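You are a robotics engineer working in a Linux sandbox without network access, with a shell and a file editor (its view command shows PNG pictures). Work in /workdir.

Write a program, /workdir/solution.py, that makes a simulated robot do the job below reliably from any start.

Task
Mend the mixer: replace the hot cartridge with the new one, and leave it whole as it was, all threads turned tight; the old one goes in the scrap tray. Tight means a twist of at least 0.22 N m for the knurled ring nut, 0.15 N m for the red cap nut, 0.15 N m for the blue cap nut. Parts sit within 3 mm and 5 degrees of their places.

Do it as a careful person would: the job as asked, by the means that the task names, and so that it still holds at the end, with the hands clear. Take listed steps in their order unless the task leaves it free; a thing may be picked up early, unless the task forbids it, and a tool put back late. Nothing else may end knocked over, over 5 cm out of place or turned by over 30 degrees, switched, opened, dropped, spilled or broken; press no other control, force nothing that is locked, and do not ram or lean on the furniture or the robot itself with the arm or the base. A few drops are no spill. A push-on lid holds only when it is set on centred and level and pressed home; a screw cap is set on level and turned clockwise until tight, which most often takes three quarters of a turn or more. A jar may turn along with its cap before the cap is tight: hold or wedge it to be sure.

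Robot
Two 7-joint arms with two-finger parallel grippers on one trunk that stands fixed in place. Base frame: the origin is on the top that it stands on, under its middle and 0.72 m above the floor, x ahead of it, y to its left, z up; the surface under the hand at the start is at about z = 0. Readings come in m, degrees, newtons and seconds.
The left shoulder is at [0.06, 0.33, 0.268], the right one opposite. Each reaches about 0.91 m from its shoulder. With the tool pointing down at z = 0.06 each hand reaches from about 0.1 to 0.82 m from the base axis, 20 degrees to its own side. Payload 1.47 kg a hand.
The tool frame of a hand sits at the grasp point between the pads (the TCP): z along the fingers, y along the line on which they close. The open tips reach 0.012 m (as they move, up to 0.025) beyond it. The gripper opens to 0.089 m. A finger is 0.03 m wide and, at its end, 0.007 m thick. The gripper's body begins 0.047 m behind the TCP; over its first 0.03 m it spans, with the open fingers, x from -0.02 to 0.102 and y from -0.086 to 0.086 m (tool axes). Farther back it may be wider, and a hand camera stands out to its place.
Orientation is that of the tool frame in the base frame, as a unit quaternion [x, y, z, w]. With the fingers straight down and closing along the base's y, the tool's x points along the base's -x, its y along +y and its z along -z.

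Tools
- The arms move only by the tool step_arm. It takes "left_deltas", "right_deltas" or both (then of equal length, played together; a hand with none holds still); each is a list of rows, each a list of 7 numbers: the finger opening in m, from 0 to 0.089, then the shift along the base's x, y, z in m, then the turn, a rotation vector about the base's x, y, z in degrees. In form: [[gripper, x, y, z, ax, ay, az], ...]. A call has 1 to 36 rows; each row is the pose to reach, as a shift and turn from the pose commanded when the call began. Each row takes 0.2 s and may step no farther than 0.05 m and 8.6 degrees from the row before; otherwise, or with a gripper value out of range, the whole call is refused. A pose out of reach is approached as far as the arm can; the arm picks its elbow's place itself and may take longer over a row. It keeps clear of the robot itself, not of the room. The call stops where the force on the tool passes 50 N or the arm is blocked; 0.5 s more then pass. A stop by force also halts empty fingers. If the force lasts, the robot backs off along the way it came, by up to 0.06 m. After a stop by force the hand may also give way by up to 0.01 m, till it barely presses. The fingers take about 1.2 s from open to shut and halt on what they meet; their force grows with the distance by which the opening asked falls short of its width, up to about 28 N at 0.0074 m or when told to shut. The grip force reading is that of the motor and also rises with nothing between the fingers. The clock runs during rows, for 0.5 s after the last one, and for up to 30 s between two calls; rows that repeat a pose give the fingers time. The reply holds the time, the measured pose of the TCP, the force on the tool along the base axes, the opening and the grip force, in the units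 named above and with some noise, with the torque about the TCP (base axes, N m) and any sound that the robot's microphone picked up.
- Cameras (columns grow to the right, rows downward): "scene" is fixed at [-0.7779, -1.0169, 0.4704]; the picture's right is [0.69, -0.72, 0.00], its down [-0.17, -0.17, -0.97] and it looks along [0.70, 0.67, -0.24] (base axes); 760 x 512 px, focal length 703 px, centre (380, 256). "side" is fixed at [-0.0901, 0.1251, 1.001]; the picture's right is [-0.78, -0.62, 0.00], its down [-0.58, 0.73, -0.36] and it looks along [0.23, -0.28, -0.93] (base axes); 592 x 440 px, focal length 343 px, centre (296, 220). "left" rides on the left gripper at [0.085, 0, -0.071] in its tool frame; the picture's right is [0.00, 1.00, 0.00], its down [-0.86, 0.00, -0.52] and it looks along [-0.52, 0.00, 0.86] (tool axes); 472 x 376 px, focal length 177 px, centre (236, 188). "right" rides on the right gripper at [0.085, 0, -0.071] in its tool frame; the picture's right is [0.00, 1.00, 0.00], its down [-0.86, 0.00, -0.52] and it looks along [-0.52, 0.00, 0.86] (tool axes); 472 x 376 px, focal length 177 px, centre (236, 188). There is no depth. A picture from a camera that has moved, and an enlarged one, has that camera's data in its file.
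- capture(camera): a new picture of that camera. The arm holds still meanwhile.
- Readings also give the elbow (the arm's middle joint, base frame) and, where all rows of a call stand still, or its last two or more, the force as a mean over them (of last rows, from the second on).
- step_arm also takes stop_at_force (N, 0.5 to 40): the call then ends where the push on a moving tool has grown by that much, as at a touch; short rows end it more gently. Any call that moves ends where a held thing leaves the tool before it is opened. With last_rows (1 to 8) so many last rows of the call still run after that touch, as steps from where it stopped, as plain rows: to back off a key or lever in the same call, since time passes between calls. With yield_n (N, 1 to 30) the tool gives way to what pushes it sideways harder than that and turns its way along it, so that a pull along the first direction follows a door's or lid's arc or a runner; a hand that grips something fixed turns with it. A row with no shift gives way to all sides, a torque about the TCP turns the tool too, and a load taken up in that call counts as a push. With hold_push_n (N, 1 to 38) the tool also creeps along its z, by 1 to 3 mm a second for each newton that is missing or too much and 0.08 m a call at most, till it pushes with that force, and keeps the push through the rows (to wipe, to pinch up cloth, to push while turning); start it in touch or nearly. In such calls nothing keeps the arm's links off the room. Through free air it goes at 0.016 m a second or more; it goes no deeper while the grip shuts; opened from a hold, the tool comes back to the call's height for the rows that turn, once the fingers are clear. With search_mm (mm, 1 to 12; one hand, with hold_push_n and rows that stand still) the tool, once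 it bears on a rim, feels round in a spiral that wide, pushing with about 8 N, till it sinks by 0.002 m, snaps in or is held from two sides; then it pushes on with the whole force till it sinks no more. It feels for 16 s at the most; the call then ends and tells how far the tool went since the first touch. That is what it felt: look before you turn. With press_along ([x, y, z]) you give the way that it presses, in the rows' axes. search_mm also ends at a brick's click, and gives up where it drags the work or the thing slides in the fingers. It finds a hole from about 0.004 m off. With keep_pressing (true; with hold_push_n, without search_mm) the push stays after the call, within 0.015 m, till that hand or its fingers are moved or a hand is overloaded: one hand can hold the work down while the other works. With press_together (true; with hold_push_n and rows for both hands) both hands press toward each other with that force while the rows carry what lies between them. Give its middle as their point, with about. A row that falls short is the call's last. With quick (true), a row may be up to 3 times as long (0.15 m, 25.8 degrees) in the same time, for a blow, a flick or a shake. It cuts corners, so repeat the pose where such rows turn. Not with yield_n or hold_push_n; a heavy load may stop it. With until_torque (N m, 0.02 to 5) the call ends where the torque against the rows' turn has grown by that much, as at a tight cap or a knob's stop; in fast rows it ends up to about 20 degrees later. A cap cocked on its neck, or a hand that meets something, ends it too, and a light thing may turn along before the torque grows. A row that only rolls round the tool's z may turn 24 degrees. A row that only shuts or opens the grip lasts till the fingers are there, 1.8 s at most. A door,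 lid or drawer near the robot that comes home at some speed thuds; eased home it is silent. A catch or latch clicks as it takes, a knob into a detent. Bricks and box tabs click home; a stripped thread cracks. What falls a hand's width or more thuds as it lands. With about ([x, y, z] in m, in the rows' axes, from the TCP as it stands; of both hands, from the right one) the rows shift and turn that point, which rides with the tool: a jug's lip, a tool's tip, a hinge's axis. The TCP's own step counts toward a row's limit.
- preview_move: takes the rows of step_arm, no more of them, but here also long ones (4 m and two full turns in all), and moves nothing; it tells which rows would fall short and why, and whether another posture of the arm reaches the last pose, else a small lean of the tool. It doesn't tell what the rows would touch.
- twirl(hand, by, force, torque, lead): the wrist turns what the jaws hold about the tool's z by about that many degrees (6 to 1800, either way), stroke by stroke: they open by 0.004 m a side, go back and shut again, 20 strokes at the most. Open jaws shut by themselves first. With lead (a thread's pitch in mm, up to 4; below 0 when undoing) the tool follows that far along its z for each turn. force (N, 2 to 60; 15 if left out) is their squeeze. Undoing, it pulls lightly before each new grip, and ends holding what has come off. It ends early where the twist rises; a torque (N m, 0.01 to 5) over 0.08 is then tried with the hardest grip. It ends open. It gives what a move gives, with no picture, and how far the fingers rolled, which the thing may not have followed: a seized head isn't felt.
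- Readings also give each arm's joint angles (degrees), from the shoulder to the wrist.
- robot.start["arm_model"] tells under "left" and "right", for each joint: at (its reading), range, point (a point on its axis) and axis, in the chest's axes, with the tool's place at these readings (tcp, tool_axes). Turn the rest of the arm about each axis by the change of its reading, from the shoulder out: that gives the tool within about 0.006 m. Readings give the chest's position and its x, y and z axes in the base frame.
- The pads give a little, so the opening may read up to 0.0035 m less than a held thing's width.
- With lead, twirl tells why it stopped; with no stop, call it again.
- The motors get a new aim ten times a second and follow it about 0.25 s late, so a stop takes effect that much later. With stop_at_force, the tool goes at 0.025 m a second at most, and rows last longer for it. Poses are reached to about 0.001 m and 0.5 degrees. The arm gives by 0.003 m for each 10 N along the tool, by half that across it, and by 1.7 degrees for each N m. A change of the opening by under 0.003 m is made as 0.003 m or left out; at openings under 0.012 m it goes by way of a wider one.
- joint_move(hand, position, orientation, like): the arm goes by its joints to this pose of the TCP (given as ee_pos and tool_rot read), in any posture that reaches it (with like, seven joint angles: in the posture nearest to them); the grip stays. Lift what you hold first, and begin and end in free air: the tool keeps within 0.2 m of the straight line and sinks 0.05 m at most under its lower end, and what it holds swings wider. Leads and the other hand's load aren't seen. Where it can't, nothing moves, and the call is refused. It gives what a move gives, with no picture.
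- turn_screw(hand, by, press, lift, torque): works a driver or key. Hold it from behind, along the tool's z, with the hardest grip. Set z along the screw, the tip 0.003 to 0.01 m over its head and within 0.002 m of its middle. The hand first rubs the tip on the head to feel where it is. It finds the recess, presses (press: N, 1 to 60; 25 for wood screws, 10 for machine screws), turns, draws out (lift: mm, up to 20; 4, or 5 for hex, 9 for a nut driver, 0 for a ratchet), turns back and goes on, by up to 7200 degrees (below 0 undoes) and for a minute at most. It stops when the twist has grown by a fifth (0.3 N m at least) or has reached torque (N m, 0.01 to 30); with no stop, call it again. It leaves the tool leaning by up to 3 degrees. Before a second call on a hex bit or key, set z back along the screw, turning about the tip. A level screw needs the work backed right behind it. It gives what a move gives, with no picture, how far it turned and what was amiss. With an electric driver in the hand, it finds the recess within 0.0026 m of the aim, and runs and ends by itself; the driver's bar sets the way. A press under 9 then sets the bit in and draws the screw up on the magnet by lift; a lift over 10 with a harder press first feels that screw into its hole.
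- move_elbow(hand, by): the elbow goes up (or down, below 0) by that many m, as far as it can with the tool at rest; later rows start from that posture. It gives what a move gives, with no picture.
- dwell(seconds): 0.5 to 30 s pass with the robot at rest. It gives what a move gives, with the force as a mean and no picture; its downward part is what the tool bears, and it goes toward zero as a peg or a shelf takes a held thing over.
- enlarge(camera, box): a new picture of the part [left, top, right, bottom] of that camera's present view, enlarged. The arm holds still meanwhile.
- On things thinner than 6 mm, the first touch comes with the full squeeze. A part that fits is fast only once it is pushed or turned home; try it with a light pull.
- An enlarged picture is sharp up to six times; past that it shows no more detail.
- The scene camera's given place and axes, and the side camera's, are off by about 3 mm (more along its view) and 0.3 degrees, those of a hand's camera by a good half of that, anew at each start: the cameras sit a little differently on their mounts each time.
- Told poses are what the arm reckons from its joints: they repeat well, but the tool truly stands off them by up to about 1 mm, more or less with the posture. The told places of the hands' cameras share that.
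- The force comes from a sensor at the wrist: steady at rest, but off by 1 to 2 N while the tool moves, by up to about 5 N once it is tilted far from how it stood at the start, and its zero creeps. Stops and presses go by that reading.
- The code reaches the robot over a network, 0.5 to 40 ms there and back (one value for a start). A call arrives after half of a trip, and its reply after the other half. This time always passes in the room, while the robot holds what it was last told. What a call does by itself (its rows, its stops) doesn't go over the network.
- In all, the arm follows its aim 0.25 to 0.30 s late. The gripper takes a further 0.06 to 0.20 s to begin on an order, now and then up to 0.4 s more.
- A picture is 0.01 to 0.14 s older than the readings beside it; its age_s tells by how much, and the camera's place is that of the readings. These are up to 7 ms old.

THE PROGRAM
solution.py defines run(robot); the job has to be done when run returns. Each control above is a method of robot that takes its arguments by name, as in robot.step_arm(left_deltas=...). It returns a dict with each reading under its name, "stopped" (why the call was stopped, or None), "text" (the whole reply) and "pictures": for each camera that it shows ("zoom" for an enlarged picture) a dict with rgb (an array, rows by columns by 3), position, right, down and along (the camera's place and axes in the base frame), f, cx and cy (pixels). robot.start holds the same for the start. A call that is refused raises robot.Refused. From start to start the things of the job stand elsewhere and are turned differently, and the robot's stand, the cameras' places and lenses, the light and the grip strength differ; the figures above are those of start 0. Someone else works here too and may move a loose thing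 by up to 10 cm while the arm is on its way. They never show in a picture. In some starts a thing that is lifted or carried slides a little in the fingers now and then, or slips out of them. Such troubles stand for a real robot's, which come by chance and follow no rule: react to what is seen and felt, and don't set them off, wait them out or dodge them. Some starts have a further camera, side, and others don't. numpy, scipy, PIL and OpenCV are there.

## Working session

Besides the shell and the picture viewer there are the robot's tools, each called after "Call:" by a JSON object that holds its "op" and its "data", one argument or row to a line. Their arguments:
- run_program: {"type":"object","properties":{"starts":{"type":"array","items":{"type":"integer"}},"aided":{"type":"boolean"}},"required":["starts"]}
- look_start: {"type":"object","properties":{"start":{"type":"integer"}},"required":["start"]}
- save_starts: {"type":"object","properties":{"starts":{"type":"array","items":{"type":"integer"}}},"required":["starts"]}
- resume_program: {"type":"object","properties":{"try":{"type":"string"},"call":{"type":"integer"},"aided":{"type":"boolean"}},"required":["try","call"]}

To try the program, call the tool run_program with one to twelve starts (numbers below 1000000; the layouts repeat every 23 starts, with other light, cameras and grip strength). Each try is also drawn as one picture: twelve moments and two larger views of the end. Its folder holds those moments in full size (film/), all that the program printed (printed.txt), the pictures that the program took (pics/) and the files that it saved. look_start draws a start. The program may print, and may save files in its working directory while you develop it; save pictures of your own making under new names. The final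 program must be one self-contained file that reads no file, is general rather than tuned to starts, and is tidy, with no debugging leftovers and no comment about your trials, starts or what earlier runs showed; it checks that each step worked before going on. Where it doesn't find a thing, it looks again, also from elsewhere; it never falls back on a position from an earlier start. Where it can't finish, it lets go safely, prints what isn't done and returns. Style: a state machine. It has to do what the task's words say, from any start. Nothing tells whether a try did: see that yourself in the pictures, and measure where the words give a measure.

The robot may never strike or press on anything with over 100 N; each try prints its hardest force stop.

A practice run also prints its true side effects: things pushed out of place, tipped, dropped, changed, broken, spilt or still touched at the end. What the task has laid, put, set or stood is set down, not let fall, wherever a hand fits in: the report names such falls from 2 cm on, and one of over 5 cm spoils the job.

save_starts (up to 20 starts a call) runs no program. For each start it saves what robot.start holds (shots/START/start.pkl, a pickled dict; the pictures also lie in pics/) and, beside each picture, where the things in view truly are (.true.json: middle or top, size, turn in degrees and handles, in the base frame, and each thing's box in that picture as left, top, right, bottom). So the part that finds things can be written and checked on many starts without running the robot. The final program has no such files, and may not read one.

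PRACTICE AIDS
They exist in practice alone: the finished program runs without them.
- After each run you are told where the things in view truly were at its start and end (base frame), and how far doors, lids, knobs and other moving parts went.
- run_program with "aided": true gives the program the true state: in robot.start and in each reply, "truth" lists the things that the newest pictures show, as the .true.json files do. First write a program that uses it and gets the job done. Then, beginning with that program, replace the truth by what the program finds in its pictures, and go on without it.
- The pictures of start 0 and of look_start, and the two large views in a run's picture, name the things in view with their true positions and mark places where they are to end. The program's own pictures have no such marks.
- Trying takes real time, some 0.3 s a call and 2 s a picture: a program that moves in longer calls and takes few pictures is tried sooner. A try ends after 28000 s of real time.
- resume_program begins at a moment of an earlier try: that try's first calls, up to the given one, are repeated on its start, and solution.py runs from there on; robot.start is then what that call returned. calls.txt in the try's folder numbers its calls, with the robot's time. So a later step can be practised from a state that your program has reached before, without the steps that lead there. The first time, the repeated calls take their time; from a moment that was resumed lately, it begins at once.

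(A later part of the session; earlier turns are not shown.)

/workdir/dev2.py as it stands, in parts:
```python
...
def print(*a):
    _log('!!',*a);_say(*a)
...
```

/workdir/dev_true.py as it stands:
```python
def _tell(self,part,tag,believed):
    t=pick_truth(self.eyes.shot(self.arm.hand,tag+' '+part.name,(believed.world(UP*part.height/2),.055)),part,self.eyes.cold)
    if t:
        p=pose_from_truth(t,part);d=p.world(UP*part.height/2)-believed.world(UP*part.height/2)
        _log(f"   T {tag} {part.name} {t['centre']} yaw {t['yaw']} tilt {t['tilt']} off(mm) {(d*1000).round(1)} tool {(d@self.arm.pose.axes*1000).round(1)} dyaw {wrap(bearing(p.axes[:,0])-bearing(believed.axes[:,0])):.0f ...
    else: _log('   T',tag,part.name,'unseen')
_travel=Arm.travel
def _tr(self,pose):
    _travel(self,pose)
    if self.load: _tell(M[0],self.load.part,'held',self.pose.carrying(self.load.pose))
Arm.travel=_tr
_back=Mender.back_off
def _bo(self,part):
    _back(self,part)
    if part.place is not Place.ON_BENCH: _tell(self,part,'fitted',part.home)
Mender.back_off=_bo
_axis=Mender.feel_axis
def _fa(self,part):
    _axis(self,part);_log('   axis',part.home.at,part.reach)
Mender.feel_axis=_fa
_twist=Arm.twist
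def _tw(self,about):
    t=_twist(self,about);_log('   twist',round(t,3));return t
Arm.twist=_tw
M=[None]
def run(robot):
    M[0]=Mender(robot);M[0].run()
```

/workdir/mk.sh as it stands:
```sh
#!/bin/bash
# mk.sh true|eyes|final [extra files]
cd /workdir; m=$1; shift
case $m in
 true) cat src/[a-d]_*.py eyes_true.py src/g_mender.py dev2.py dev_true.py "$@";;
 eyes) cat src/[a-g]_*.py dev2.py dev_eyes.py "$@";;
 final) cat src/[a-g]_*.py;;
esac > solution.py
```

Call:
{"op": "run_program", "data": {
  "starts": [206,207,208,209,210,211,212,213,214,215,216,217]
}}

```text
start 206: the program ran to its end; ended at 994 s after 443 calls; force stops 0; side effects: none; picture: runs/066_start206/film.png
truly, at the start (base frame, m): new cartridge middle [0.228, 0.204, 0.039], turned 170.0 degrees; chrome shroud middle [0.065, 0.225, 0.062], turned -90.0 degrees; tap lever middle [0.043, 0.225, 0.089], turned -90.0 degrees; chrome shroud middle [0.065, 0.075, 0.062], turned -90.0 degrees; tap lever middle [0.043, 0.075, 0.089], turned -90.0 degrees; red cap nut middle [0.065, 0.225, 0.106], turned -90.0 degrees; blue cap nut middle [0.065, 0.075, 0.106], turned -90.0 degrees; scrap top [0.235, -0.15, 0.004], turned -90.0 degrees; leaflet middle [0.404, 0.179, 0.133], turned -93.0 degrees; scrap tray middle [0.235, -0.15, 0.015], turned -90.0 degrees
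truly, at the end (base frame, m): new cartridge middle [0.065, 0.225, 0.069], turned 155.0 degrees; chrome shroud middle [0.066, 0.225, 0.062], turned -100.0 degrees; tap lever middle [0.044, 0.225, 0.089], turned -91.0 degrees; chrome shroud middle [0.065, 0.075, 0.062], turned -90.0 degrees; tap lever middle [0.043, 0.075, 0.089], turned -90.0 degrees; red cap nut middle [0.065, 0.225, 0.106], turned -31.0 degrees; blue cap nut middle [0.065, 0.075, 0.106], turned -90.0 degrees; hot cartridge middle [0.239, -0.15, 0.014], turned -151.0 degrees; scrap top [0.235, -0.15, 0.004], turned -90.0 degrees; scrap tray middle [0.235, -0.15, 0.015], turned -90.0 degrees
The mixer is mended.

start 207: the program ran to its end; ended at 1163 s after 546 calls; force stops 0; side effects: none; picture: runs/066_start207/film.png
truly, at the start (base frame, m): new cartridge middle [0.063, 0.123, 0.039], turned 151.0 degrees; chrome shroud middle [0.065, -0.075, 0.062], turned -90.0 degrees; tap lever middle [0.043, -0.075, 0.089], turned -90.0 degrees; chrome shroud middle [0.065, -0.225, 0.062], turned -90.0 degrees; tap lever middle [0.043, -0.225, 0.089], turned -90.0 degrees; red cap nut middle [0.065, -0.075, 0.106], turned -90.0 degrees; blue cap nut middle [0.065, -0.225, 0.106], turned -90.0 degrees; scrap top [0.235, -0.45, 0.004], turned -90.0 degrees; leaflet middle [0.388, -0.09, 0.133], turned -96.0 degrees
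truly, at the end (base frame, m): new cartridge middle [0.065, -0.075, 0.069], turned 44.0 degrees; chrome shroud middle [0.064, -0.075, 0.062], turned 175.0 degrees; tap lever middle [0.043, -0.076, 0.089], turned -88.0 degrees; chrome shroud middle [0.065, -0.225, 0.062], turned -90.0 degrees; tap lever middle [0.043, -0.225, 0.089], turned -90.0 degrees; red cap nut middle [0.065, -0.075, 0.106], turned 66.0 degrees; blue cap nut middle [0.065, -0.225, 0.106], turned -90.0 degrees; hot cartridge middle [0.232, -0.453, 0.014], turned -165.0 degrees; scrap top [0.235, -0.45, 0.004], turned -90.0 degrees
PICK_UP: the shroud slipped from the fingers
PICK_UP: the shroud is not where it was seen
FIT: the red cap nut slipped from the fingers
The mixer is mended.

start 208: the program ran to its end; ended at 882 s after 366 calls; force stops 0; side effects: none; picture: runs/066_start208/film.png
truly, at the start (base frame, m): new cartridge middle [0.082, -0.02, 0.047], turned 99.0 degrees; chrome shroud middle [0.065, -0.075, 0.062], turned -90.0 degrees; tap lever middle [0.043, -0.075, 0.089], turned -90.0 degrees; chrome shroud middle [0.065, -0.225, 0.062], turned -90.0 degrees; tap lever middle [0.043, -0.225, 0.089], turned -90.0 degrees; red cap nut middle [0.065, -0.075, 0.106], turned -90.0 degrees; blue cap nut middle [0.065, -0.225, 0.106], turned -90.0 degrees; scrap top [0.235, -0.45, 0.004], turned -90.0 degrees; leaflet middle [0.414, -0.081, 0.133], turned -73.0 degrees; scrap tray middle [0.235, -0.45, 0.015], turned -90.0 degrees
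truly, at the end (base frame, m): new cartridge middle [0.065, -0.075, 0.069], turned -51.0 degrees; chrome shroud middle [0.065, -0.076, 0.062], turned -50.0 degrees; tap lever middle [0.042, -0.075, 0.089], turned -91.0 degrees; chrome shroud middle [0.065, -0.225, 0.062], turned -90.0 degrees; tap lever middle [0.043, -0.225, 0.089], turned -90.0 degrees; red cap nut middle [0.065, -0.075, 0.106], turned 14.0 degrees; blue cap nut middle [0.065, -0.225, 0.106], turned -90.0 degrees; hot cartridge middle [0.244, -0.452, 0.014], turned -165.0 degrees; scrap top [0.235, -0.45, 0.004], turned -90.0 degrees
The mixer is mended.

start 209: the program ran to its end; ended at 972 s after 440 calls; force stops 0; side effects: none; picture: runs/066_start209/film.png
truly, at the start (base frame, m): new cartridge middle [0.223, 0.264, 0.039], turned -115.0 degrees; chrome shroud middle [0.065, 0.225, 0.062], turned -90.0 degrees; tap lever middle [0.043, 0.225, 0.089], turned -90.0 degrees; chrome shroud middle [0.065, 0.075, 0.062], turned -90.0 degrees; tap lever middle [0.043, 0.075, 0.089], turned -90.0 degrees; red cap nut middle [0.065, 0.225, 0.106], turned -90.0 degrees; blue cap nut middle [0.065, 0.075, 0.106], turned -90.0 degrees; scrap top [0.235, -0.15, 0.004], turned -90.0 degrees; leaflet middle [0.38, 0.167, 0.133], turned -88.0 degrees; scrap tray middle [0.235, -0.15, 0.015], turned -90.0 degrees
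truly, at the end (base frame, m): new cartridge middle [0.065, 0.225, 0.069], turned 140.0 degrees; chrome shroud middle [0.065, 0.226, 0.062], turned -135.0 degrees; tap lever middle [0.043, 0.226, 0.089], turned -91.0 degrees; chrome shroud middle [0.065, 0.075, 0.062], turned -90.0 degrees; tap lever middle [0.043, 0.075, 0.089], turned -90.0 degrees; red cap nut middle [0.065, 0.225, 0.106], turned 80.0 degrees; blue cap nut middle [0.065, 0.075, 0.106], turned -90.0 degrees; hot cartridge middle [0.242, -0.153, 0.014], turned -150.0 degrees; scrap top [0.235, -0.15, 0.004], turned -90.0 degrees; scrap tray middle [0.235, -0.15, 0.015], turned -90.0 degrees
The mixer is mended.

start 210: the program ran to its end; ended at 1226 s after 576 calls; force stops 0; side effects: none; picture: runs/066_start210/film.png
truly, at the start (base frame, m): new cartridge middle [0.245, 0.274, 0.039], turned 83.0 degrees; chrome shroud middle [0.065, 0.225, 0.062], turned -90.0 degrees; tap lever middle [0.043, 0.225, 0.089], turned -90.0 degrees; chrome shroud middle [0.065, 0.075, 0.062], turned -90.0 degrees; tap lever middle [0.043, 0.075, 0.089], turned -90.0 degrees; red cap nut middle [0.065, 0.225, 0.106], turned -90.0 degrees; blue cap nut middle [0.065, 0.075, 0.106], turned -90.0 degrees; scrap top [0.235, -0.15, 0.004], turned -90.0 degrees; leaflet middle [0.391, 0.244, 0.133], turned -92.0 degrees; scrap tray middle [0.235, -0.15, 0.015], turned -90.0 degrees
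truly, at the end (base frame, m): new cartridge middle [0.065, 0.225, 0.069], turned -135.0 degrees; chrome shroud middle [0.066, 0.225, 0.062], turned -109.0 degrees; tap lever middle [0.043, 0.225, 0.089], turned -91.0 degrees; chrome shroud middle [0.065, 0.075, 0.062], turned -90.0 degrees; tap lever middle [0.043, 0.075, 0.089], turned -90.0 degrees; red cap nut middle [0.065, 0.225, 0.106], turned 62.0 degrees; blue cap nut middle [0.065, 0.075, 0.106], turned -90.0 degrees; hot cartridge middle [0.241, -0.159, 0.014], turned -150.0 degrees; scrap top [0.235, -0.15, 0.004], turned -90.0 degrees; scrap tray middle [0.235, -0.15, 0.015], turned -90.0 degrees
SEAT: the new cartridge is not home in the valve
LIFT_OFF: the fingers met something on their way to the new cartridge
LIFT_OFF: the fingers did not close on the new cartridge
PICK_UP: the fingers did not close on the ring nut
PICK_UP: the ring nut is not to be seen
The mixer is mended.

start 211: the program ran to its end; ended at 952 s after 420 calls; force stops 0; side effects: none; picture: runs/066_start211/film.png
truly, at the start (base frame, m): new cartridge middle [0.382, 0.403, 0.039], turned -113.0 degrees; chrome shroud middle [0.065, 0.225, 0.062], turned -90.0 degrees; tap lever middle [0.043, 0.225, 0.089], turned -90.0 degrees; chrome shroud middle [0.065, 0.075, 0.062], turned -90.0 degrees; tap lever middle [0.043, 0.075, 0.089], turned -90.0 degrees; red cap nut middle [0.065, 0.225, 0.106], turned -90.0 degrees; blue cap nut middle [0.065, 0.075, 0.106], turned -90.0 degrees; scrap top [0.235, -0.15, 0.004], turned -90.0 degrees; leaflet middle [0.424, 0.103, 0.133], turned -91.0 degrees; scrap tray middle [0.235, -0.15, 0.015], turned -90.0 degrees
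truly, at the end (base frame, m): new cartridge middle [0.065, 0.225, 0.069], turned -66.0 degrees; chrome shroud middle [0.065, 0.226, 0.062], turned -101.0 degrees; tap lever middle [0.044, 0.225, 0.089], turned -90.0 degrees; chrome shroud middle [0.065, 0.075, 0.062], turned -90.0 degrees; tap lever middle [0.043, 0.075, 0.089], turned -90.0 degrees; red cap nut middle [0.065, 0.225, 0.106], turned 65.0 degrees; blue cap nut middle [0.065, 0.075, 0.106], turned -90.0 degrees; hot cartridge middle [0.243, -0.156, 0.014], turned -149.0 degrees; scrap top [0.235, -0.15, 0.004], turned -90.0 degrees; scrap tray middle [0.235, -0.15, 0.015], turned -90.0 degrees
The mixer is mended.

start 212: the program ran to its end; ended at 855 s after 367 calls; force stops 0; side effects: none; picture: runs/066_start212/film.png
truly, at the start (base frame, m): new cartridge middle [0.127, 0.038, 0.039], turned -157.0 degrees; chrome shroud middle [0.065, -0.075, 0.062], turned -90.0 degrees; tap lever middle [0.043, -0.075, 0.089], turned -90.0 degrees; chrome shroud middle [0.065, -0.225, 0.062], turned -90.0 degrees; tap lever middle [0.043, -0.225, 0.089], turned -90.0 degrees; red cap nut middle [0.065, -0.075, 0.106], turned -90.0 degrees; blue cap nut middle [0.065, -0.225, 0.106], turned -90.0 degrees; scrap top [0.235, -0.45, 0.004], turned -90.0 degrees; leaflet middle [0.372, -0.143, 0.133], turned -88.0 degrees; scrap tray middle [0.235, -0.45, 0.015], turned -90.0 degrees
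truly, at the end (base frame, m): new cartridge middle [0.065, -0.075, 0.069], turned 94.0 degrees; chrome shroud middle [0.065, -0.076, 0.062], turned -72.0 degrees; tap lever middle [0.043, -0.075, 0.089], turned -89.0 degrees; chrome shroud middle [0.065, -0.225, 0.062], turned -90.0 degrees; tap lever middle [0.043, -0.225, 0.089], turned -90.0 degrees; red cap nut middle [0.065, -0.075, 0.106], turned 25.0 degrees; blue cap nut middle [0.065, -0.225, 0.106], turned -90.0 degrees; hot cartridge middle [0.238, -0.457, 0.014], turned -165.0 degrees; scrap top [0.235, -0.45, 0.004], turned -90.0 degrees
The mixer is mended.

start 213: the program ran to its end; ended at 1014 s after 461 calls; force stops 0; side effects: none; picture: runs/066_start213/film.png
truly, at the start (base frame, m): new cartridge middle [0.119, 0.111, 0.047], turned 164.0 degrees; chrome shroud middle [0.065, 0.225, 0.062], turned -90.0 degrees; tap lever middle [0.043, 0.225, 0.089], turned -90.0 degrees; chrome shroud middle [0.065, 0.075, 0.062], turned -90.0 degrees; tap lever middle [0.043, 0.075, 0.089], turned -90.0 degrees; red cap nut middle [0.065, 0.225, 0.106], turned -90.0 degrees; blue cap nut middle [0.065, 0.075, 0.106], turned -90.0 degrees; scrap top [0.235, -0.15, 0.004], turned -90.0 degrees; leaflet middle [0.386, 0.257, 0.133], turned -103.0 degrees; scrap tray middle [0.235, -0.15, 0.015], turned -90.0 degrees
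truly, at the end (base frame, m): new cartridge middle [0.065, 0.225, 0.069], turned 64.0 degrees; chrome shroud middle [0.066, 0.225, 0.062], turned -139.0 degrees; tap lever middle [0.044, 0.226, 0.089], turned -92.0 degrees; chrome shroud middle [0.065, 0.075, 0.062], turned -90.0 degrees; tap lever middle [0.043, 0.075, 0.089], turned -90.0 degrees; red cap nut middle [0.065, 0.225, 0.106], turned 68.0 degrees; blue cap nut middle [0.065, 0.075, 0.106], turned -90.0 degrees; hot cartridge middle [0.24, -0.153, 0.014], turned -151.0 degrees; scrap top [0.235, -0.15, 0.004], turned -90.0 degrees; scrap tray middle [0.235, -0.15, 0.015], turned -90.0 degrees
The mixer is mended.

start 214: the program ran to its end; ended at 1015 s after 457 calls; force stops 0; side effects: none; picture: runs/066_start214/film.png
truly, at the start (base frame, m): new cartridge middle [0.315, 0.448, 0.039], turned -102.0 degrees; chrome shroud middle [0.065, 0.225, 0.062], turned -90.0 degrees; tap lever middle [0.043, 0.225, 0.089], turned -90.0 degrees; chrome shroud middle [0.065, 0.075, 0.062], turned -90.0 degrees; tap lever middle [0.043, 0.075, 0.089], turned -90.0 degrees; red cap nut middle [0.065, 0.225, 0.106], turned -90.0 degrees; blue cap nut middle [0.065, 0.075, 0.106], turned -90.0 degrees; scrap top [0.235, -0.15, 0.004], turned -90.0 degrees; leaflet middle [0.409, 0.19, 0.133], turned -94.0 degrees; scrap tray middle [0.235, -0.15, 0.015], turned -90.0 degrees
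truly, at the end (base frame, m): new cartridge middle [0.065, 0.225, 0.069], turned -148.0 degrees; chrome shroud middle [0.065, 0.225, 0.062], turned -115.0 degrees; tap lever middle [0.043, 0.225, 0.089], turned -91.0 degrees; chrome shroud middle [0.065, 0.075, 0.062], turned -90.0 degrees; tap lever middle [0.043, 0.075, 0.089], turned -90.0 degrees; red cap nut middle [0.065, 0.225, 0.106], turned 62.0 degrees; blue cap nut middle [0.065, 0.075, 0.106], turned -90.0 degrees; hot cartridge middle [0.241, -0.152, 0.014], turned -150.0 degrees; scrap top [0.235, -0.15, 0.004], turned -90.0 degrees; scrap tray middle [0.235, -0.15, 0.015], turned -90.0 degrees
The mixer is mended.

start 215: the program ran to its end; ended at 982 s after 449 calls; force stops 0; side effects: none; picture: runs/066_start215/film.png
truly, at the start (base frame, m): new cartridge middle [0.268, 0.102, 0.039], turned 133.0 degrees; chrome shroud middle [0.065, 0.225, 0.062], turned -90.0 degrees; tap lever middle [0.043, 0.225, 0.089], turned -90.0 degrees; chrome shroud middle [0.065, 0.075, 0.062], turned -90.0 degrees; tap lever middle [0.043, 0.075, 0.089], turned -90.0 degrees; red cap nut middle [0.065, 0.225, 0.106], turned -90.0 degrees; blue cap nut middle [0.065, 0.075, 0.106], turned -90.0 degrees; scrap top [0.235, -0.15, 0.004], turned -90.0 degrees; leaflet middle [0.407, 0.272, 0.133], turned -93.0 degrees; scrap tray middle [0.235, -0.15, 0.015], turned -90.0 degrees
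truly, at the end (base frame, m): new cartridge middle [0.065, 0.225, 0.069], turned 138.0 degrees; chrome shroud middle [0.066, 0.226, 0.062], turned -125.0 degrees; tap lever middle [0.044, 0.226, 0.089], turned -91.0 degrees; chrome shroud middle [0.065, 0.075, 0.062], turned -90.0 degrees; tap lever middle [0.043, 0.075, 0.089], turned -90.0 degrees; red cap nut middle [0.065, 0.225, 0.106], turned 28.0 degrees; blue cap nut middle [0.065, 0.075, 0.106], turned -90.0 degrees; hot cartridge middle [0.241, -0.155, 0.014], turned -150.0 degrees; scrap top [0.235, -0.15, 0.004], turned -90.0 degrees; scrap tray middle [0.235, -0.15, 0.015], turned -90.0 degrees
The mixer is mended.

start 216: the program ran to its end; ended at 1160 s after 572 calls; force stops 1, the hardest at 50 N; side effects: none; picture: runs/066_start216/film.png
truly, at the start (base frame, m): new cartridge middle [0.178, 0.217, 0.01], turned -10.0 degrees; chrome shroud middle [0.065, 0.225, 0.062], turned -90.0 degrees; tap lever middle [0.043, 0.225, 0.089], turned -90.0 degrees; chrome shroud middle [0.065, 0.075, 0.062], turned -90.0 degrees; tap lever middle [0.043, 0.075, 0.089], turned -90.0 degrees; red cap nut middle [0.065, 0.225, 0.106], turned -90.0 degrees; blue cap nut middle [0.065, 0.075, 0.106], turned -90.0 degrees; scrap top [0.235, -0.15, 0.004], turned -90.0 degrees; leaflet middle [0.411, 0.046, 0.133], turned -90.0 degrees; scrap tray middle [0.235, -0.15, 0.015], turned -90.0 degrees
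truly, at the end (base frame, m): new cartridge middle [0.065, 0.225, 0.069], turned -105.0 degrees; chrome shroud middle [0.066, 0.226, 0.062], turned -45.0 degrees; tap lever middle [0.043, 0.226, 0.089], turned -91.0 degrees; chrome shroud middle [0.065, 0.075, 0.062], turned -90.0 degrees; tap lever middle [0.043, 0.075, 0.089], turned -90.0 degrees; red cap nut middle [0.065, 0.225, 0.106], turned 30.0 degrees; blue cap nut middle [0.065, 0.075, 0.106], turned -90.0 degrees; hot cartridge middle [0.241, -0.151, 0.014], turned -150.0 degrees; scrap top [0.235, -0.15, 0.004], turned -90.0 degrees; scrap tray middle [0.235, -0.15, 0.015], turned -90.0 degrees
PICK_UP: the new cartridge is not where it was seen
PICK_UP: the new cartridge is not to be seen
PICK_UP: the fingers met something on their way to the new cartridge
SET_DOWN: the new cartridge slipped from the fingers
LIFT_OFF: the lever slipped from the fingers
SCRAP: the old cartridge slipped from the fingers
FIT: the new cartridge slipped from the fingers
The mixer is mended.

start 217: the program ran to its end; ended at 1036 s after 468 calls; force stops 0; side effects: none; picture: runs/066_start217/film.png
truly, at the start (base frame, m): new cartridge middle [0.197, 0.255, 0.039], turned -117.0 degrees; chrome shroud middle [0.065, 0.225, 0.062], turned -90.0 degrees; tap lever middle [0.043, 0.225, 0.089], turned -90.0 degrees; chrome shroud middle [0.065, 0.075, 0.062], turned -90.0 degrees; tap lever middle [0.043, 0.075, 0.089], turned -90.0 degrees; red cap nut middle [0.065, 0.225, 0.106], turned -90.0 degrees; blue cap nut middle [0.065, 0.075, 0.106], turned -90.0 degrees; scrap top [0.235, -0.15, 0.004], turned -90.0 degrees; leaflet middle [0.361, 0.187, 0.133], turned -89.0 degrees
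truly, at the end (base frame, m): new cartridge middle [0.065, 0.225, 0.069], turned 137.0 degrees; chrome shroud middle [0.066, 0.225, 0.062], turned -90.0 degrees; tap lever middle [0.044, 0.225, 0.089], turned -91.0 degrees; chrome shroud middle [0.065, 0.075, 0.062], turned -90.0 degrees; tap lever middle [0.043, 0.075, 0.089], turned -90.0 degrees; red cap nut middle [0.065, 0.225, 0.106], turned -27.0 degrees; blue cap nut middle [0.065, 0.075, 0.106], turned -90.0 degrees; hot cartridge middle [0.241, -0.159, 0.014], turned -151.0 degrees; scrap top [0.235, -0.15, 0.004], turned -90.0 degrees; scrap tray middle [0.235, -0.15, 0.015], turned -90.0 degrees
PICK_UP: the ring nut is not where it was seen
PICK_UP: the ring nut is not to be seen
The mixer is mended.
```

View /workdir/runs/066_start216/film.png

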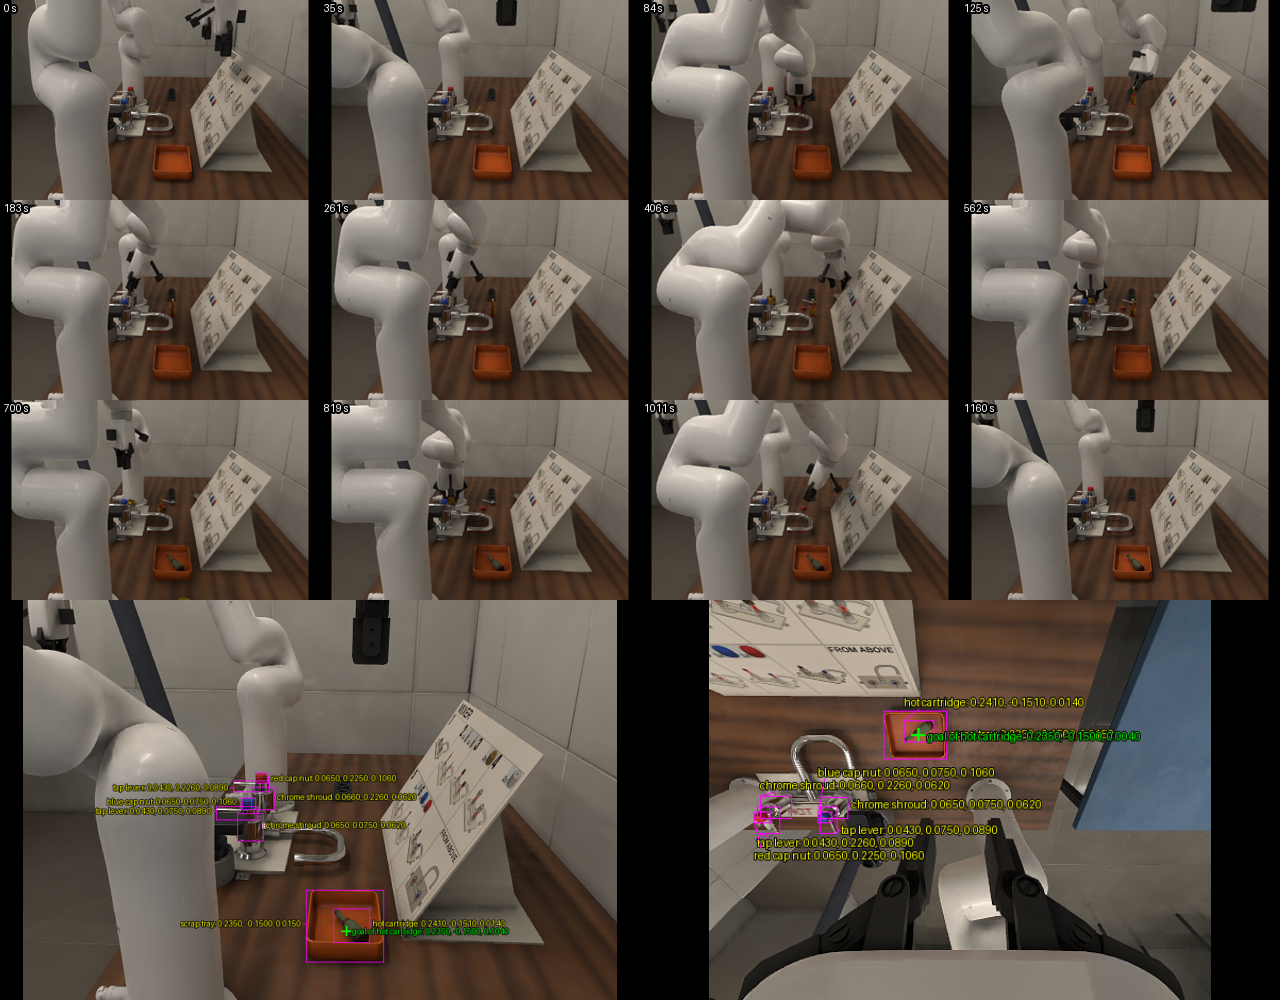

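```bash
cd /workdir && ls runs/066_start216 && grep -vE '^[0-9]+ [0-9.]+ s [a-z_]+$' runs/066_start216/calls.txt | head; sed -n 1,110p runs/066_start216/calls.txt | awk '{printf "%s:%s:%s ",$1,$2,substr($4,1,5)}'; echo; ls runs/066_start216/pics | grep png | tr '\n' ' '; sed -n 200,356p src/c_arm.py
```

```text
calls.txt
film
film.png
pics
printed.txt
solution.py
1:1.6:step_ 2:3.1:step_ 3:6.2:joint 4:8.5:joint 5:10.7:joint 6:10.7:captu 7:10.7:captu 8:11.9:enlar 9:12.0:enlar 10:13.0:enlar 11:13.1:enlar 12:15.1:enlar 13:15.2:enlar 14:17.3:enlar 15:17.4:enlar 16:17.5:enlar 17:19.9:enlar 18:20.7:enlar 19:21.8:enlar 20:22.6:enlar 21:23.3:enlar 22:24.1:enlar 23:25.5:joint 24:29.7:joint 25:32.3:joint 26:34.9:joint 27:37.7:joint 28:37.7:enlar 29:37.8:enlar 30:42.1:joint 31:42.1:enlar 32:44.6:step_ 33:46.4:joint 34:46.4:enlar 35:47.5:step_ 36:48.4:step_ 37:49.3:step_ 38:50.3:step_ 39:51.2:step_ 40:52.1:step_ 41:54.3:joint 42:54.3:enlar 43:56.2:joint 44:56.2:enlar 45:58.1:joint 46:58.1:enlar 47:58.9:enlar 48:61.1:joint 49:61.1:enlar 50:63.3:step_ 51:64.5:joint 52:64.6:enlar 53:67.0:step_ 54:68.1:step_ 55:69.0:step_ 56:69.9:step_ 57:70.9:step_ 58:71.8:step_ 59:72.7:step_ 60:73.7:step_ 61:74.6:step_ 62:75.5:step_ 63:76.9:joint 64:76.9:enlar 65:78.4:step_ 66:79.7:joint 67:79.8:enlar 68:83.0:step_ 69:84.1:step_ 70:85.8:step_ 71:88.5:joint 72:89.8:step_ 73:91.1:joint 74:91.1:enlar 75:92.3:enlar 76:95.1:joint 77:96.6:joint 78:100.3:joint 79:102.7:joint 80:104.9:joint 81:108.3:joint 82:108.3:enlar 83:110.5:step_ 84:113.9:joint 85:113.9:enlar 86:117.1:step_ 87:118.4:step_ 88:119.9:step_ 89:122.8:joint 90:125.0:joint 91:128.5:step_ 92:129.4:step_ 93:130.6:step_ 94:131.5:step_ 95:133.0:joint 96:133.0:enlar 97:136.1:joint 98:138.4:joint 99:142.4:joint 100:144.9:joint 101:147.1:joint 102:148.8:joint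 103:150.4:joint 104:151.7:step_ 105:154.1:joint 106:156.1:step_ 107:158.8:step_ 108:163.1:step_ 109:167.0:step_ 110:170.9:step_ 
000_left.png 000_right.png 000_scene.png 000_side.png 007_left.png 008_right.png 009_zoom.png 011_zoom.png 012_zoom.png 013_zoom.png 014_zoom.png 015_zoom.png 016_zoom.png 018_zoom.png 019_zoom.png 020_zoom.png 021_zoom.png 022_zoom.png 023_zoom.png 025_zoom.png 026_zoom.png 034_zoom.png 035_zoom.png 038_zoom.png 041_zoom.png 051_zoom.png 053_zoom.png 055_zoom.png 056_zoom.png 059_zoom.png 062_zoom.png 076_zoom.png 080_zoom.png 089_zoom.png 090_zoom.png 100_zoom.png 103_zoom.png 117_zoom.png 208_zoom.png 233_zoom.png 255_zoom.png 333_zoom.png 381_zoom.png 388_zoom.png 390_zoom.png 393_zoom.png 401_zoom.png 402_zoom.png 405_zoom.png 406_zoom.png 408_zoom.png 409_zoom.png 411_zoom.png 414_zoom.png 420_zoom.png 448_zoom.png 451_zoom.png 520_zoom.png 524_zoom.png 543_zoom.png 546_zoom.png 561_zoom.png 564_zoom.png 568_zoom.png 629_zoom.png         return None

    def legs(self, start, end):
        """The way between two postures, cut into legs along which the tool goes nearly straight."""
        track = link_frames(self.hand, np.linspace(start, end, 13))[-1][0]
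        bow = length(track - np.linspace(track[0], track[-1], 13)).max()
        sag = min(track[0, 2], track[-1, 2]) - track[:, 2].min()
        if bow < .12 and sag < .025 and np.abs(end - start).max() < 150:
            return [end]
        middle = (start + end) / 2
        return self.legs(start, middle) + self.legs(middle, end)

    # Moving

    def move(self, control, **arguments):
        stopped = self.rig.move(control, **arguments)
        if self.load and ("left the tool" in (stopped or "") or not self.holds(self.load.width)):
            self.aim = self.pose
            raise Slipped(f"the {self.load.part.name} slipped from the fingers")
        return stopped

    @contextmanager
    def attempt(self, pose):
        """Wraps the steps that lead to a pose, so that another one is chosen if they go wrong."""
        try:
            yield
        except Setback:
            self.shunned.append(pose)
            raise

    def holds(self, width):
        return width - min(.0045, width / 2) < self.opening < width + .003

    def take_posture(self, goal):
        """Goes through free air to a posture, or at least to the pose that the tool has in it."""
        for _ in range(6):
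            way = []
            for via in self.route(goal):
                way += self.legs(way[-1] if way else self.posture, via)
            while way:
                posture = way.pop(0)
                if not self.swing(posture):
                    if np.abs(posture - self.posture).max() > 40:
                        way[:0] = [(self.posture + posture) / 2, posture]
                        continue
                    self.trace(posture)
                if way and np.abs(posture - self.posture).max() > 20:
                    break
            else:
                return
        raise Setback(f"the {self.hand} arm does not get through")

    def swing(self, posture):
        """Moves the joints straight to a posture. Near its own body the robot declines to."""
        pose = tool_pose(self.hand, posture)
        try:
            stopped = self.move("joint_move", hand=self.hand, position=pose.at.tolist(), like=posture.tolist(),
                                orientation=Rotation.from_matrix(pose.axes).as_quat().tolist())
        except Declined:
            return False
        self.aim = self.pose if stopped else pose
        if stopped:
            raise Setback(stopped)
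        return True

    def trace(self, posture):
        """Takes the tool along the way that it would go if the joints went straight to a posture."""
        poses = [self.aim]
        for step in np.linspace(self.posture, posture, 4)[1:]:
            poses += self.line(poses[-1], tool_pose(self.hand, step), .035)
        stopped = self.play([(pose, self.grip) for pose in poses[1:]])
        if stopped:
            raise Setback(stopped)

    def travel(self, pose):
        """Goes through free air to a pose."""
        postures, reached = solve_postures(self.hand, [pose])
        if not reached[0]:
            raise Setback(f"the {self.hand} arm does not reach there")
        self.take_posture(postures[0])

    def rows(self, steps, about=None):
        """The rows of step_arm for steps of (pose, opening)."""
        start = self.aim
        point = start.local(start.at if about is None else about)
        return [vec(opening, pose.world(point) - start.world(point), turn_between(start.axes, pose.axes)).tolist()
                for pose, opening in steps]

    def play(self, steps, about=None, **options):
        """Runs through the steps in one call. Tells why it stopped, or None."""
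        options[f"{self.hand}_deltas"] = self.rows(steps, about)
        if about is not None:
            options["about"] = (about - self.aim.at).tolist()
        track = [self.aim] + [pose for pose, _ in steps]
        stopped = self.move("step_arm", **options)
        self.aim, self.grip = steps[-1]
        if stopped and "row's line" in stopped:
            track = [a.toward(b, share) for a, b in zip(track, track[1:]) for share in np.linspace(0, 1, 11)]
            self.aim = min(track, key=self.pose.apart)
        elif stopped or "hold_push_n" in options or self.pose.apart(self.aim) > .012 and length(self.force) < 5:
            self.aim = self.pose
        return stopped

    def line(self, start, end, stride):
        count = max(length(end.at - start.at) / stride, length(turn_between(start.axes, end.axes)) / ROW_TURN)
        count = max(1, int(np.ceil(count)))
        return [start.toward(end, (k + 1) / count) for k in range(count)]

    def glide(self, pose, stride=.025, **options):
        """Goes straight to a pose, stride a row. Tells why it stopped, or None."""
        poses = self.line(self.aim, pose, stride)
        for first in range(0, len(poses), MAX_ROWS):
            stopped = self.play([(p, self.grip) for p in poses[first:first + MAX_ROWS]], **options)
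            if stopped:
                return stopped
        return None

    def go(self, pose, stride=.025):
        """Goes straight to a pose, with nothing expected in the way."""
        if self.glide(pose, stride) or self.pose.apart(pose) > .004:
            raise Setback(f"the {self.hand} hand did not get where it was sent")

    def feel_toward(self, pose, force=4):
        """Creeps toward a pose until the hand bears on something. Tells how far short of it that is."""
        stops = []
        while len(stops) < 6 and self.glide(pose, .004, stop_at_force=force):
            stops.append(self.pose.at)
            if len(stops) > 1 and length(stops[-1] - stops[-2]) < .001:
                break
        return length(pose.at - self.pose.at)

    def work(self, step, done):
        """Works something tight along step by step, keeping to the line but giving way to what pushes the hand aside.

        Goes on until done(gain of the last step, push) or the greatest push. Tells whether it is done.
        """
        way, rest, start, finished = unit(step), self.force, self.pose.at, False
        for _ in range(24):
            before = self.pose.at
            aside = (self.force - rest) * SIDE_GIVE + (start - before) * .7
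            self.play([(self.aim.moved(step + aside - way * (aside @ way)), self.grip)] * 3)
            push = (rest - self.force) @ way
            finished = done((self.pose.at - before) @ way, push)
            if finished or push > MOST_PUSH:
                break
        self.play([(self.pose, self.grip)] * 2)
        return finished

        self.grip = opening
        self.move("step_arm", **{f"{self.hand}_deltas": [[opening, 0, 0, 0, 0, 0, 0]]})

    def let_go(self, opening):
        self.load = None
        self.set_grip(opening)
```

```bash
cd /workdir && awk 'NR>1{printf "%s:%s%.1f ",$1,substr($4,1,1),$2-p} {p=$2}' runs/066_start216/calls.txt | cut -d' ' -f170-470 | fold -w 200; ls runs/066_start216/film
```

```text
171:j2.4 172:e0.0 173:s1.7 174:j2.2 175:s2.9 176:s1.9 177:s1.1 178:s0.9 179:s1.6 180:s1.3 181:s0.7 182:j0.8 183:s2.9 184:s1.9 185:s1.1 186:s0.9 187:s1.8 188:j1.3 189:j1.2 190:s3.6 191:s1.1 192:s1.5 19
3:s1.1 194:j3.0 195:e0.0 196:s2.0 197:j2.7 198:j1.5 199:s4.7 200:s2.5 201:s1.1 202:s0.9 203:s2.5 204:j2.3 205:j1.5 206:j2.6 207:j2.7 208:s3.7 209:s1.1 210:s1.1 211:s0.9 212:j2.1 213:j3.4 214:e0.1 215:
s1.5 216:j2.7 217:j1.3 218:s4.5 219:s2.7 220:s3.6 221:s2.1 222:s2.1 223:s4.3 224:s2.1 225:s3.9 226:s2.2 227:s3.6 228:s2.1 229:s3.3 230:s2.1 231:s3.9 232:s2.2 233:s4.1 234:s2.2 235:s3.9 236:s2.1 237:s3
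.6 238:s2.1 239:s3.9 240:s2.1 241:s4.0 242:s2.1 243:s4.1 244:s2.1 245:s3.7 246:s2.2 247:s4.0 248:s2.1 249:s4.0 250:s2.2 251:s3.6 252:s2.1 253:s4.2 254:s2.1 255:s3.9 256:s2.1 257:s3.8 258:s2.2 259:s3.4
 260:s2.1 261:s3.9 262:s2.1 263:s3.6 264:s2.1 265:s3.9 266:s2.1 267:s4.3 268:s2.2 269:s3.4 270:s2.1 271:s3.9 272:s2.1 273:s3.7 274:s1.3 275:s1.2 276:s0.9 277:s2.3 278:j6.8 279:j1.4 280:s3.5 281:s0.9 2
82:s1.2 283:s1.1 284:j3.6 285:e0.0 286:s1.8 287:j2.9 288:s3.8 289:s1.9 290:s1.1 291:s1.1 292:s1.1 293:s1.1 294:s1.3 295:s0.9 296:s1.2 297:j0.6 298:s1.3 299:s1.0 300:s0.9 301:s1.0 302:s0.9 303:j0.9 304
:s1.3 305:s2.0 306:s1.0 307:s1.2 308:s1.1 309:s1.1 310:s1.1 311:s1.2 312:s1.1 313:s1.1 314:s1.1 315:s1.1 316:s0.9 317:s1.0 318:s1.1 319:s0.9 320:j0.8 321:s2.9 322:s1.9 323:s1.2 324:s1.1 325:s1.1 326:s
1.1 327:s1.1 328:s0.9 329:s1.2 330:j1.6 331:e0.0 332:j1.9 333:s3.5 334:s1.0 335:s1.1 336:s1.3 337:j1.4 338:e0.0 339:j2.9 340:e0.0 341:s1.9 342:j2.0 343:e0.0 344:s3.2 345:s1.5 346:s1.9 347:j1.4 348:s2.
0 349:j2.7 350:j1.0 351:e0.0 352:e1.7 353:j2.3 354:e0.0 355:e0.5 356:j1.8 357:e0.0 358:e6.6 359:j2.9 360:e0.0 361:s1.6 362:j1.4 363:e0.0 364:s3.2 365:s1.4 366:s1.7 367:j2.0 368:j1.2 369:e0.0 370:s2.9 
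371:s1.1 372:s1.1 373:s1.1 374:s1.1 375:s1.2 376:s1.1 377:s1.1 378:s1.1 379:s1.1 380:s1.2 381:s1.1 382:s0.9 383:s1.1 384:s0.9 385:j0.9 386:s1.1 387:s2.9 388:s1.0 389:s1.1 390:s1.1 391:s1.1 392:s0.8 39
3:s1.0 394:s1.1 395:j2.7 396:e0.0 397:s2.0 398:j3.5 399:e0.0 400:s3.2 401:s1.3 402:s1.6 403:j3.9 404:j2.2 405:s4.6 406:s0.9 407:s1.0 408:s3.5 409:s2.1 410:s3.5 411:s2.2 412:s3.5 413:s2.2 414:s3.4 415:
s2.1 416:s3.5 417:s2.1 418:s4.4 419:s2.1 420:s4.3 421:s2.1 422:s3.5 423:s2.1 424:s3.8 425:s2.9 426:s4.1 427:s2.1 428:s4.2 429:s2.2 430:s4.1 431:s2.9 432:s4.3 433:s2.1 434:s4.4 435:s2.1 436:s3.4 437:s2
.1 438:s3.8 439:s2.9 440:s4.8 441:s2.1 442:s4.1 443:s2.1 444:s3.9 445:s2.1 446:s4.3 447:s2.8 448:s4.4 449:s2.1 450:s3.4 451:s2.1 452:s2.5 453:s2.4 454:s0.9 455:s1.0 456:s0.9 457:s0.9 458:s0.9 459:s0.9
 460:s1.1 461:s1.4 462:j2.7 463:j2.7 464:e0.0 465:s2.0 466:j2.3 467:j2.2 468:e0.0 469:s3.4 470:s1.8 471:s2.5
00_0s.png
01_35s.png
02_84s.png
03_125s.png
04_183s.png
05_261s.png
06_406s.png
07_562s.png
08_700s.png
09_819s.png
10_1011s.png
11_1160s.png
```

View /workdir/runs/066_start210/film.png

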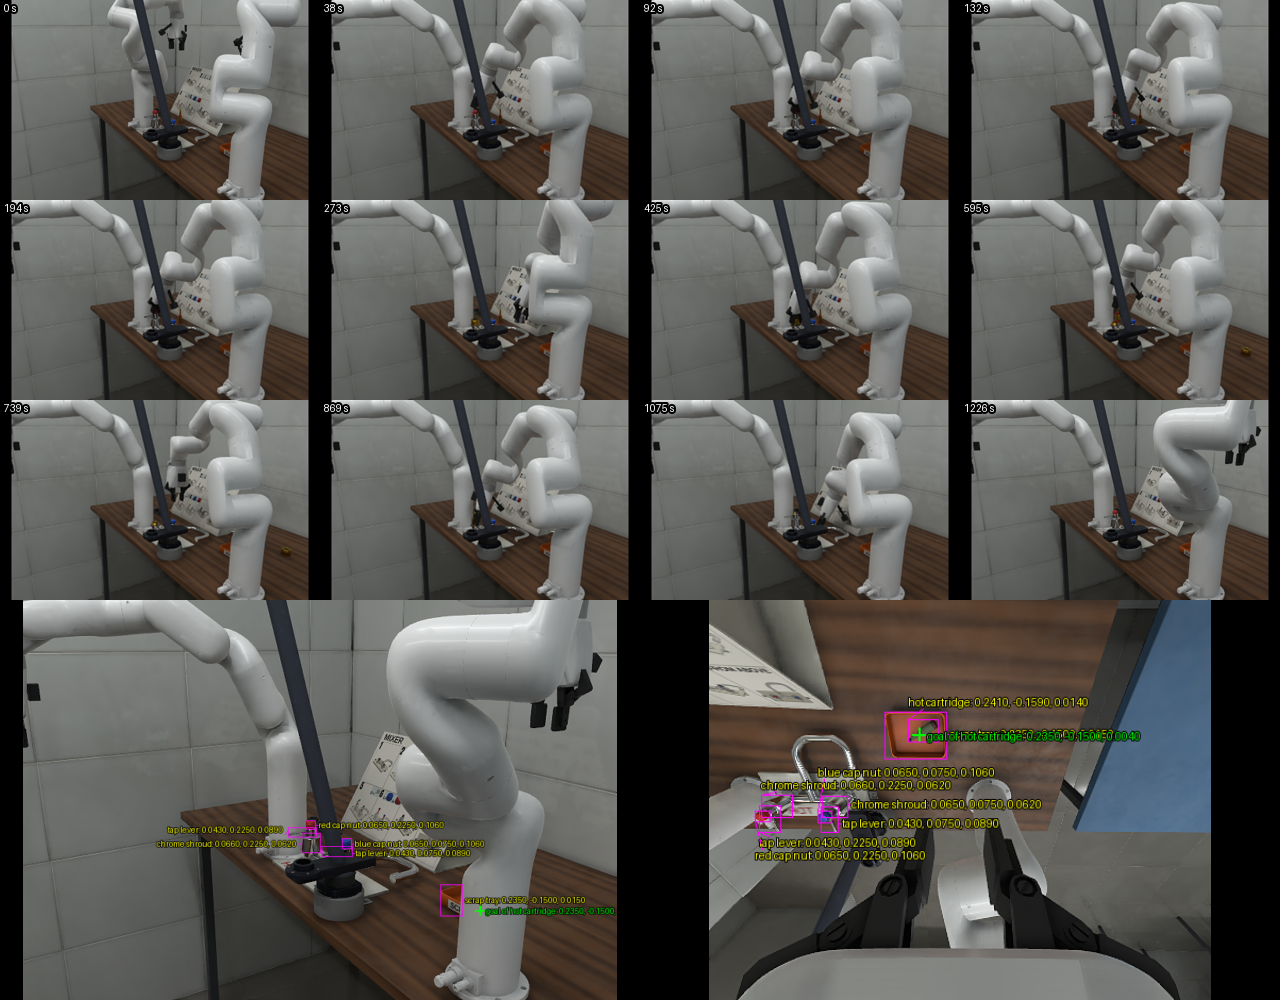

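```bash
cd /workdir && cat > solution.py <<'EOF'
def run(robot):
    r=robot.start
    print([r['right_'+k] for k in ('ee_pos','ft_force','opening')],r['stopped'])
EOF
awk 'NR>1{printf "%s:%s%.1f ",$1,substr($4,1,1),$2-p} {p=$2}' runs/066_start210/calls.txt | cut -d' ' -f235-400 | fold -w 200; ls runs/066_start210/pics | grep png | tr '\n' ' '; grep -E '^(260|280|300|320|340|360) ' runs/066_start210/calls.txt; cat mont.py
```

```text
236:s1.1 237:s17.1 238:s1.1 239:s1.1 240:s1.0 241:s1.1 242:s1.2 243:s1.1 244:s1.2 245:s1.1 246:s1.2 247:s1.2 248:s1.1 249:s1.2 250:s0.9 251:s1.2 252:s1.0 253:j0.9 254:s1.2 255:s2.1 256:s1.1 257:s1.2 2
58:s1.1 259:s1.2 260:s1.1 261:s1.2 262:s1.1 263:s1.2 264:s1.2 265:s0.9 266:s0.8 267:s1.4 268:s0.9 269:s1.0 270:s1.3 271:j0.9 272:s1.2 273:s1.1 274:s1.1 275:s1.0 276:s1.0 277:s1.0 278:s1.0 279:s0.7 280
:j1.0 281:s1.9 282:s2.0 283:s1.3 284:j1.3 285:j1.4 286:e0.0 287:e2.4 288:e5.6 289:e5.8 290:e0.9 291:e0.9 292:j2.3 293:e0.0 294:e2.0 295:e5.8 296:e5.7 297:e6.1 298:e5.3 299:j7.3 300:j1.3 301:e0.1 302:e
1.5 303:e1.0 304:e6.0 305:e0.9 306:j9.1 307:s2.2 308:j1.5 309:e0.0 310:e1.0 311:e6.2 312:j2.4 313:e0.0 314:e1.3 315:j3.1 316:e0.1 317:e0.7 318:j2.7 319:e0.0 320:s7.3 321:j1.6 322:e0.0 323:s3.3 324:s1.
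3 325:s1.6 326:j2.9 327:s3.5 328:s1.1 329:s1.2 330:s0.9 331:j1.4 332:j2.0 333:e0.1 334:j1.9 335:e0.1 336:s1.7 337:j2.0 338:e0.0 339:s3.3 340:s1.5 341:s1.8 342:j2.2 343:s1.8 344:e0.0 345:s3.2 346:s1.0 
347:s1.2 348:s1.2 349:s1.1 350:s1.2 351:s1.2 352:s1.1 353:s1.2 354:s1.1 355:s1.0 356:s1.2 357:s0.9 358:j0.8 359:s1.2 360:s2.9 361:s1.1 362:s1.1 363:s1.2 364:s1.2 365:s1.7 366:s1.0 367:s1.1 368:j3.2 36
9:j1.4 370:j1.0 371:e0.0 372:s2.9 373:j1.5 374:e0.0 375:s3.3 376:s1.5 377:s1.6 378:s1.5 379:j1.9 380:e0.0 381:j1.8 382:e0.0 383:e0.7 384:j2.0 385:e0.0 386:s1.5 387:j1.4 388:e0.0 389:s3.3 390:s1.4 391:
s1.5 392:j5.6 393:j2.4 394:s4.7 395:s1.1 396:s1.7 397:s3.3 398:s2.2 399:s3.8 400:s2.1 401:s4.4
000_left.png 000_right.png 000_scene.png 000_side.png 007_left.png 008_right.png 009_zoom.png 011_zoom.png 012_zoom.png 013_zoom.png 014_zoom.png 015_zoom.png 016_zoom.png 018_zoom.png 019_zoom.png 020_zoom.png 021_zoom.png 022_zoom.png 030_zoom.png 031_zoom.png 123_zoom.png 142_zoom.png 160_zoom.png 241_zoom.png 255_zoom.png 263_zoom.png 265_zoom.png 268_zoom.png 275_zoom.png 333_zoom.png 334_zoom.png 335_zoom.png 337_zoom.png 338_zoom.png 339_zoom.png 341_zoom.png 342_zoom.png 343_zoom.png 344_zoom.png 345_zoom.png 346_zoom.png 350_zoom.png 351_zoom.png 352_zoom.png 353_zoom.png 354_zoom.png 359_zoom.png 360_zoom.png 361_zoom.png 364_zoom.png 365_zoom.png 367_zoom.png 368_zoom.png 370_zoom.png 373_zoom.png 385_zoom.png 387_zoom.png 390_zoom.png 397_zoom.png 425_zoom.png 428_zoom.png 434_zoom.png 436_zoom.png 437_zoom.png 439_zoom.png 442_zoom.png 510_zoom.png 513_zoom.png 527_zoom.png 532_zoom.png 549_zoom.png 562_zoom.png 564_zoom.png 567_zoom.png 633_zoom.png 260 591.2 s step_arm
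280 612.2 s joint_move
300 671.5 s joint_move
320 718.6 s step_arm
340 750.0 s step_arm
360 777.3 s step_arm
import sys,numpy as np
from PIL import Image,ImageDraw
def montage(items,out,cols,w,h):
    rows=(len(items)+cols-1)//cols
    M=Image.new('RGB',(cols*w,rows*h))
    for k,(im,l) in enumerate(items):
        if isinstance(im,str): im=Image.open(im).convert('RGB')
        elif isinstance(im,np.ndarray): im=Image.fromarray(im)
        s=min(w/im.width,h/im.height)
        im=im.resize((int(im.width*s),int(im.height*s)),Image.LANCZOS)
        ImageDraw.Draw(im).text((3,3),str(l),fill=(255,255,0))
        M.paste(im,((k%cols)*w,(k//cols)*h))
    M.save(out)
if __name__=='__main__':
    out,cols,w,h=sys.argv[1],int(sys.argv[2]),int(sys.argv[3]),int(sys.argv[4])
    montage([(f,f[-28:]) for f in sys.argv[5:]],out,cols,w,h)
```

Call:
{"op": "resume_program", "data": {
  "try": "066_start216",
  "call": 392
}}

```text
start 216: the program ran to its end; ended at 758 s after 0 calls; force stops 1, the hardest at 51 N; side effects: none; picture: runs/067_start216/film.png
truly, at the start (base frame, m): new cartridge middle [0.178, 0.217, 0.01], turned -10.0 degrees; chrome shroud middle [0.065, 0.225, 0.062], turned -90.0 degrees; tap lever middle [0.043, 0.225, 0.089], turned -90.0 degrees; chrome shroud middle [0.065, 0.075, 0.062], turned -90.0 degrees; tap lever middle [0.043, 0.075, 0.089], turned -90.0 degrees; red cap nut middle [0.065, 0.225, 0.106], turned -90.0 degrees; blue cap nut middle [0.065, 0.075, 0.106], turned -90.0 degrees; scrap top [0.235, -0.15, 0.004], turned -90.0 degrees; leaflet middle [0.411, 0.046, 0.133], turned -90.0 degrees; scrap tray middle [0.235, -0.15, 0.015], turned -90.0 degrees
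truly, at the end (base frame, m): new cartridge middle [0.236, 0.173, 0.01], turned -149.0 degrees; chrome shroud middle [0.36, 0.361, 0.018], turned -168.0 degrees; tap lever middle [0.222, 0.334, 0.009], turned -128.0 degrees; chrome shroud middle [0.065, 0.075, 0.062], turned -90.0 degrees; tap lever middle [0.043, 0.075, 0.089], turned -90.0 degrees; knurled ring nut middle [0.261, -0.321, 0.013], turned 168.0 degrees; red cap nut middle [0.199, 0.262, 0.008], turned 69.0 degrees; blue cap nut middle [0.065, 0.075, 0.106], turned -90.0 degrees; hot cartridge middle [0.241, -0.15, 0.014], turned -151.0 degrees; scrap top [0.235, -0.15, 0.004], turned -90.0 degrees; leaflet middle [0.411, 0.046, 0.133], turned -90.0 degrees; scrap tray middle [0.235, -0.15, 0.015], turned -90.0 degrees
[[0.0704, 0.2193, 0.1163], [-0.1, -0.4, -0.6], 0.0] None
```

```bash
cd /workdir && ./mk.sh final && cmp solution.py backup/final_066.py && echo restored
```

```text
restored
```

```bash
cd /workdir && cat > dev_say.py <<'EOF'
def run(robot):
    r=robot.start
    for h in ('left','right'): print([r[h+'_'+k] for k in ('ee_pos','ft_force','opening')],r['stopped'])
EOF
cp dev_say.py solution.py
```

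```text
(no output)
```

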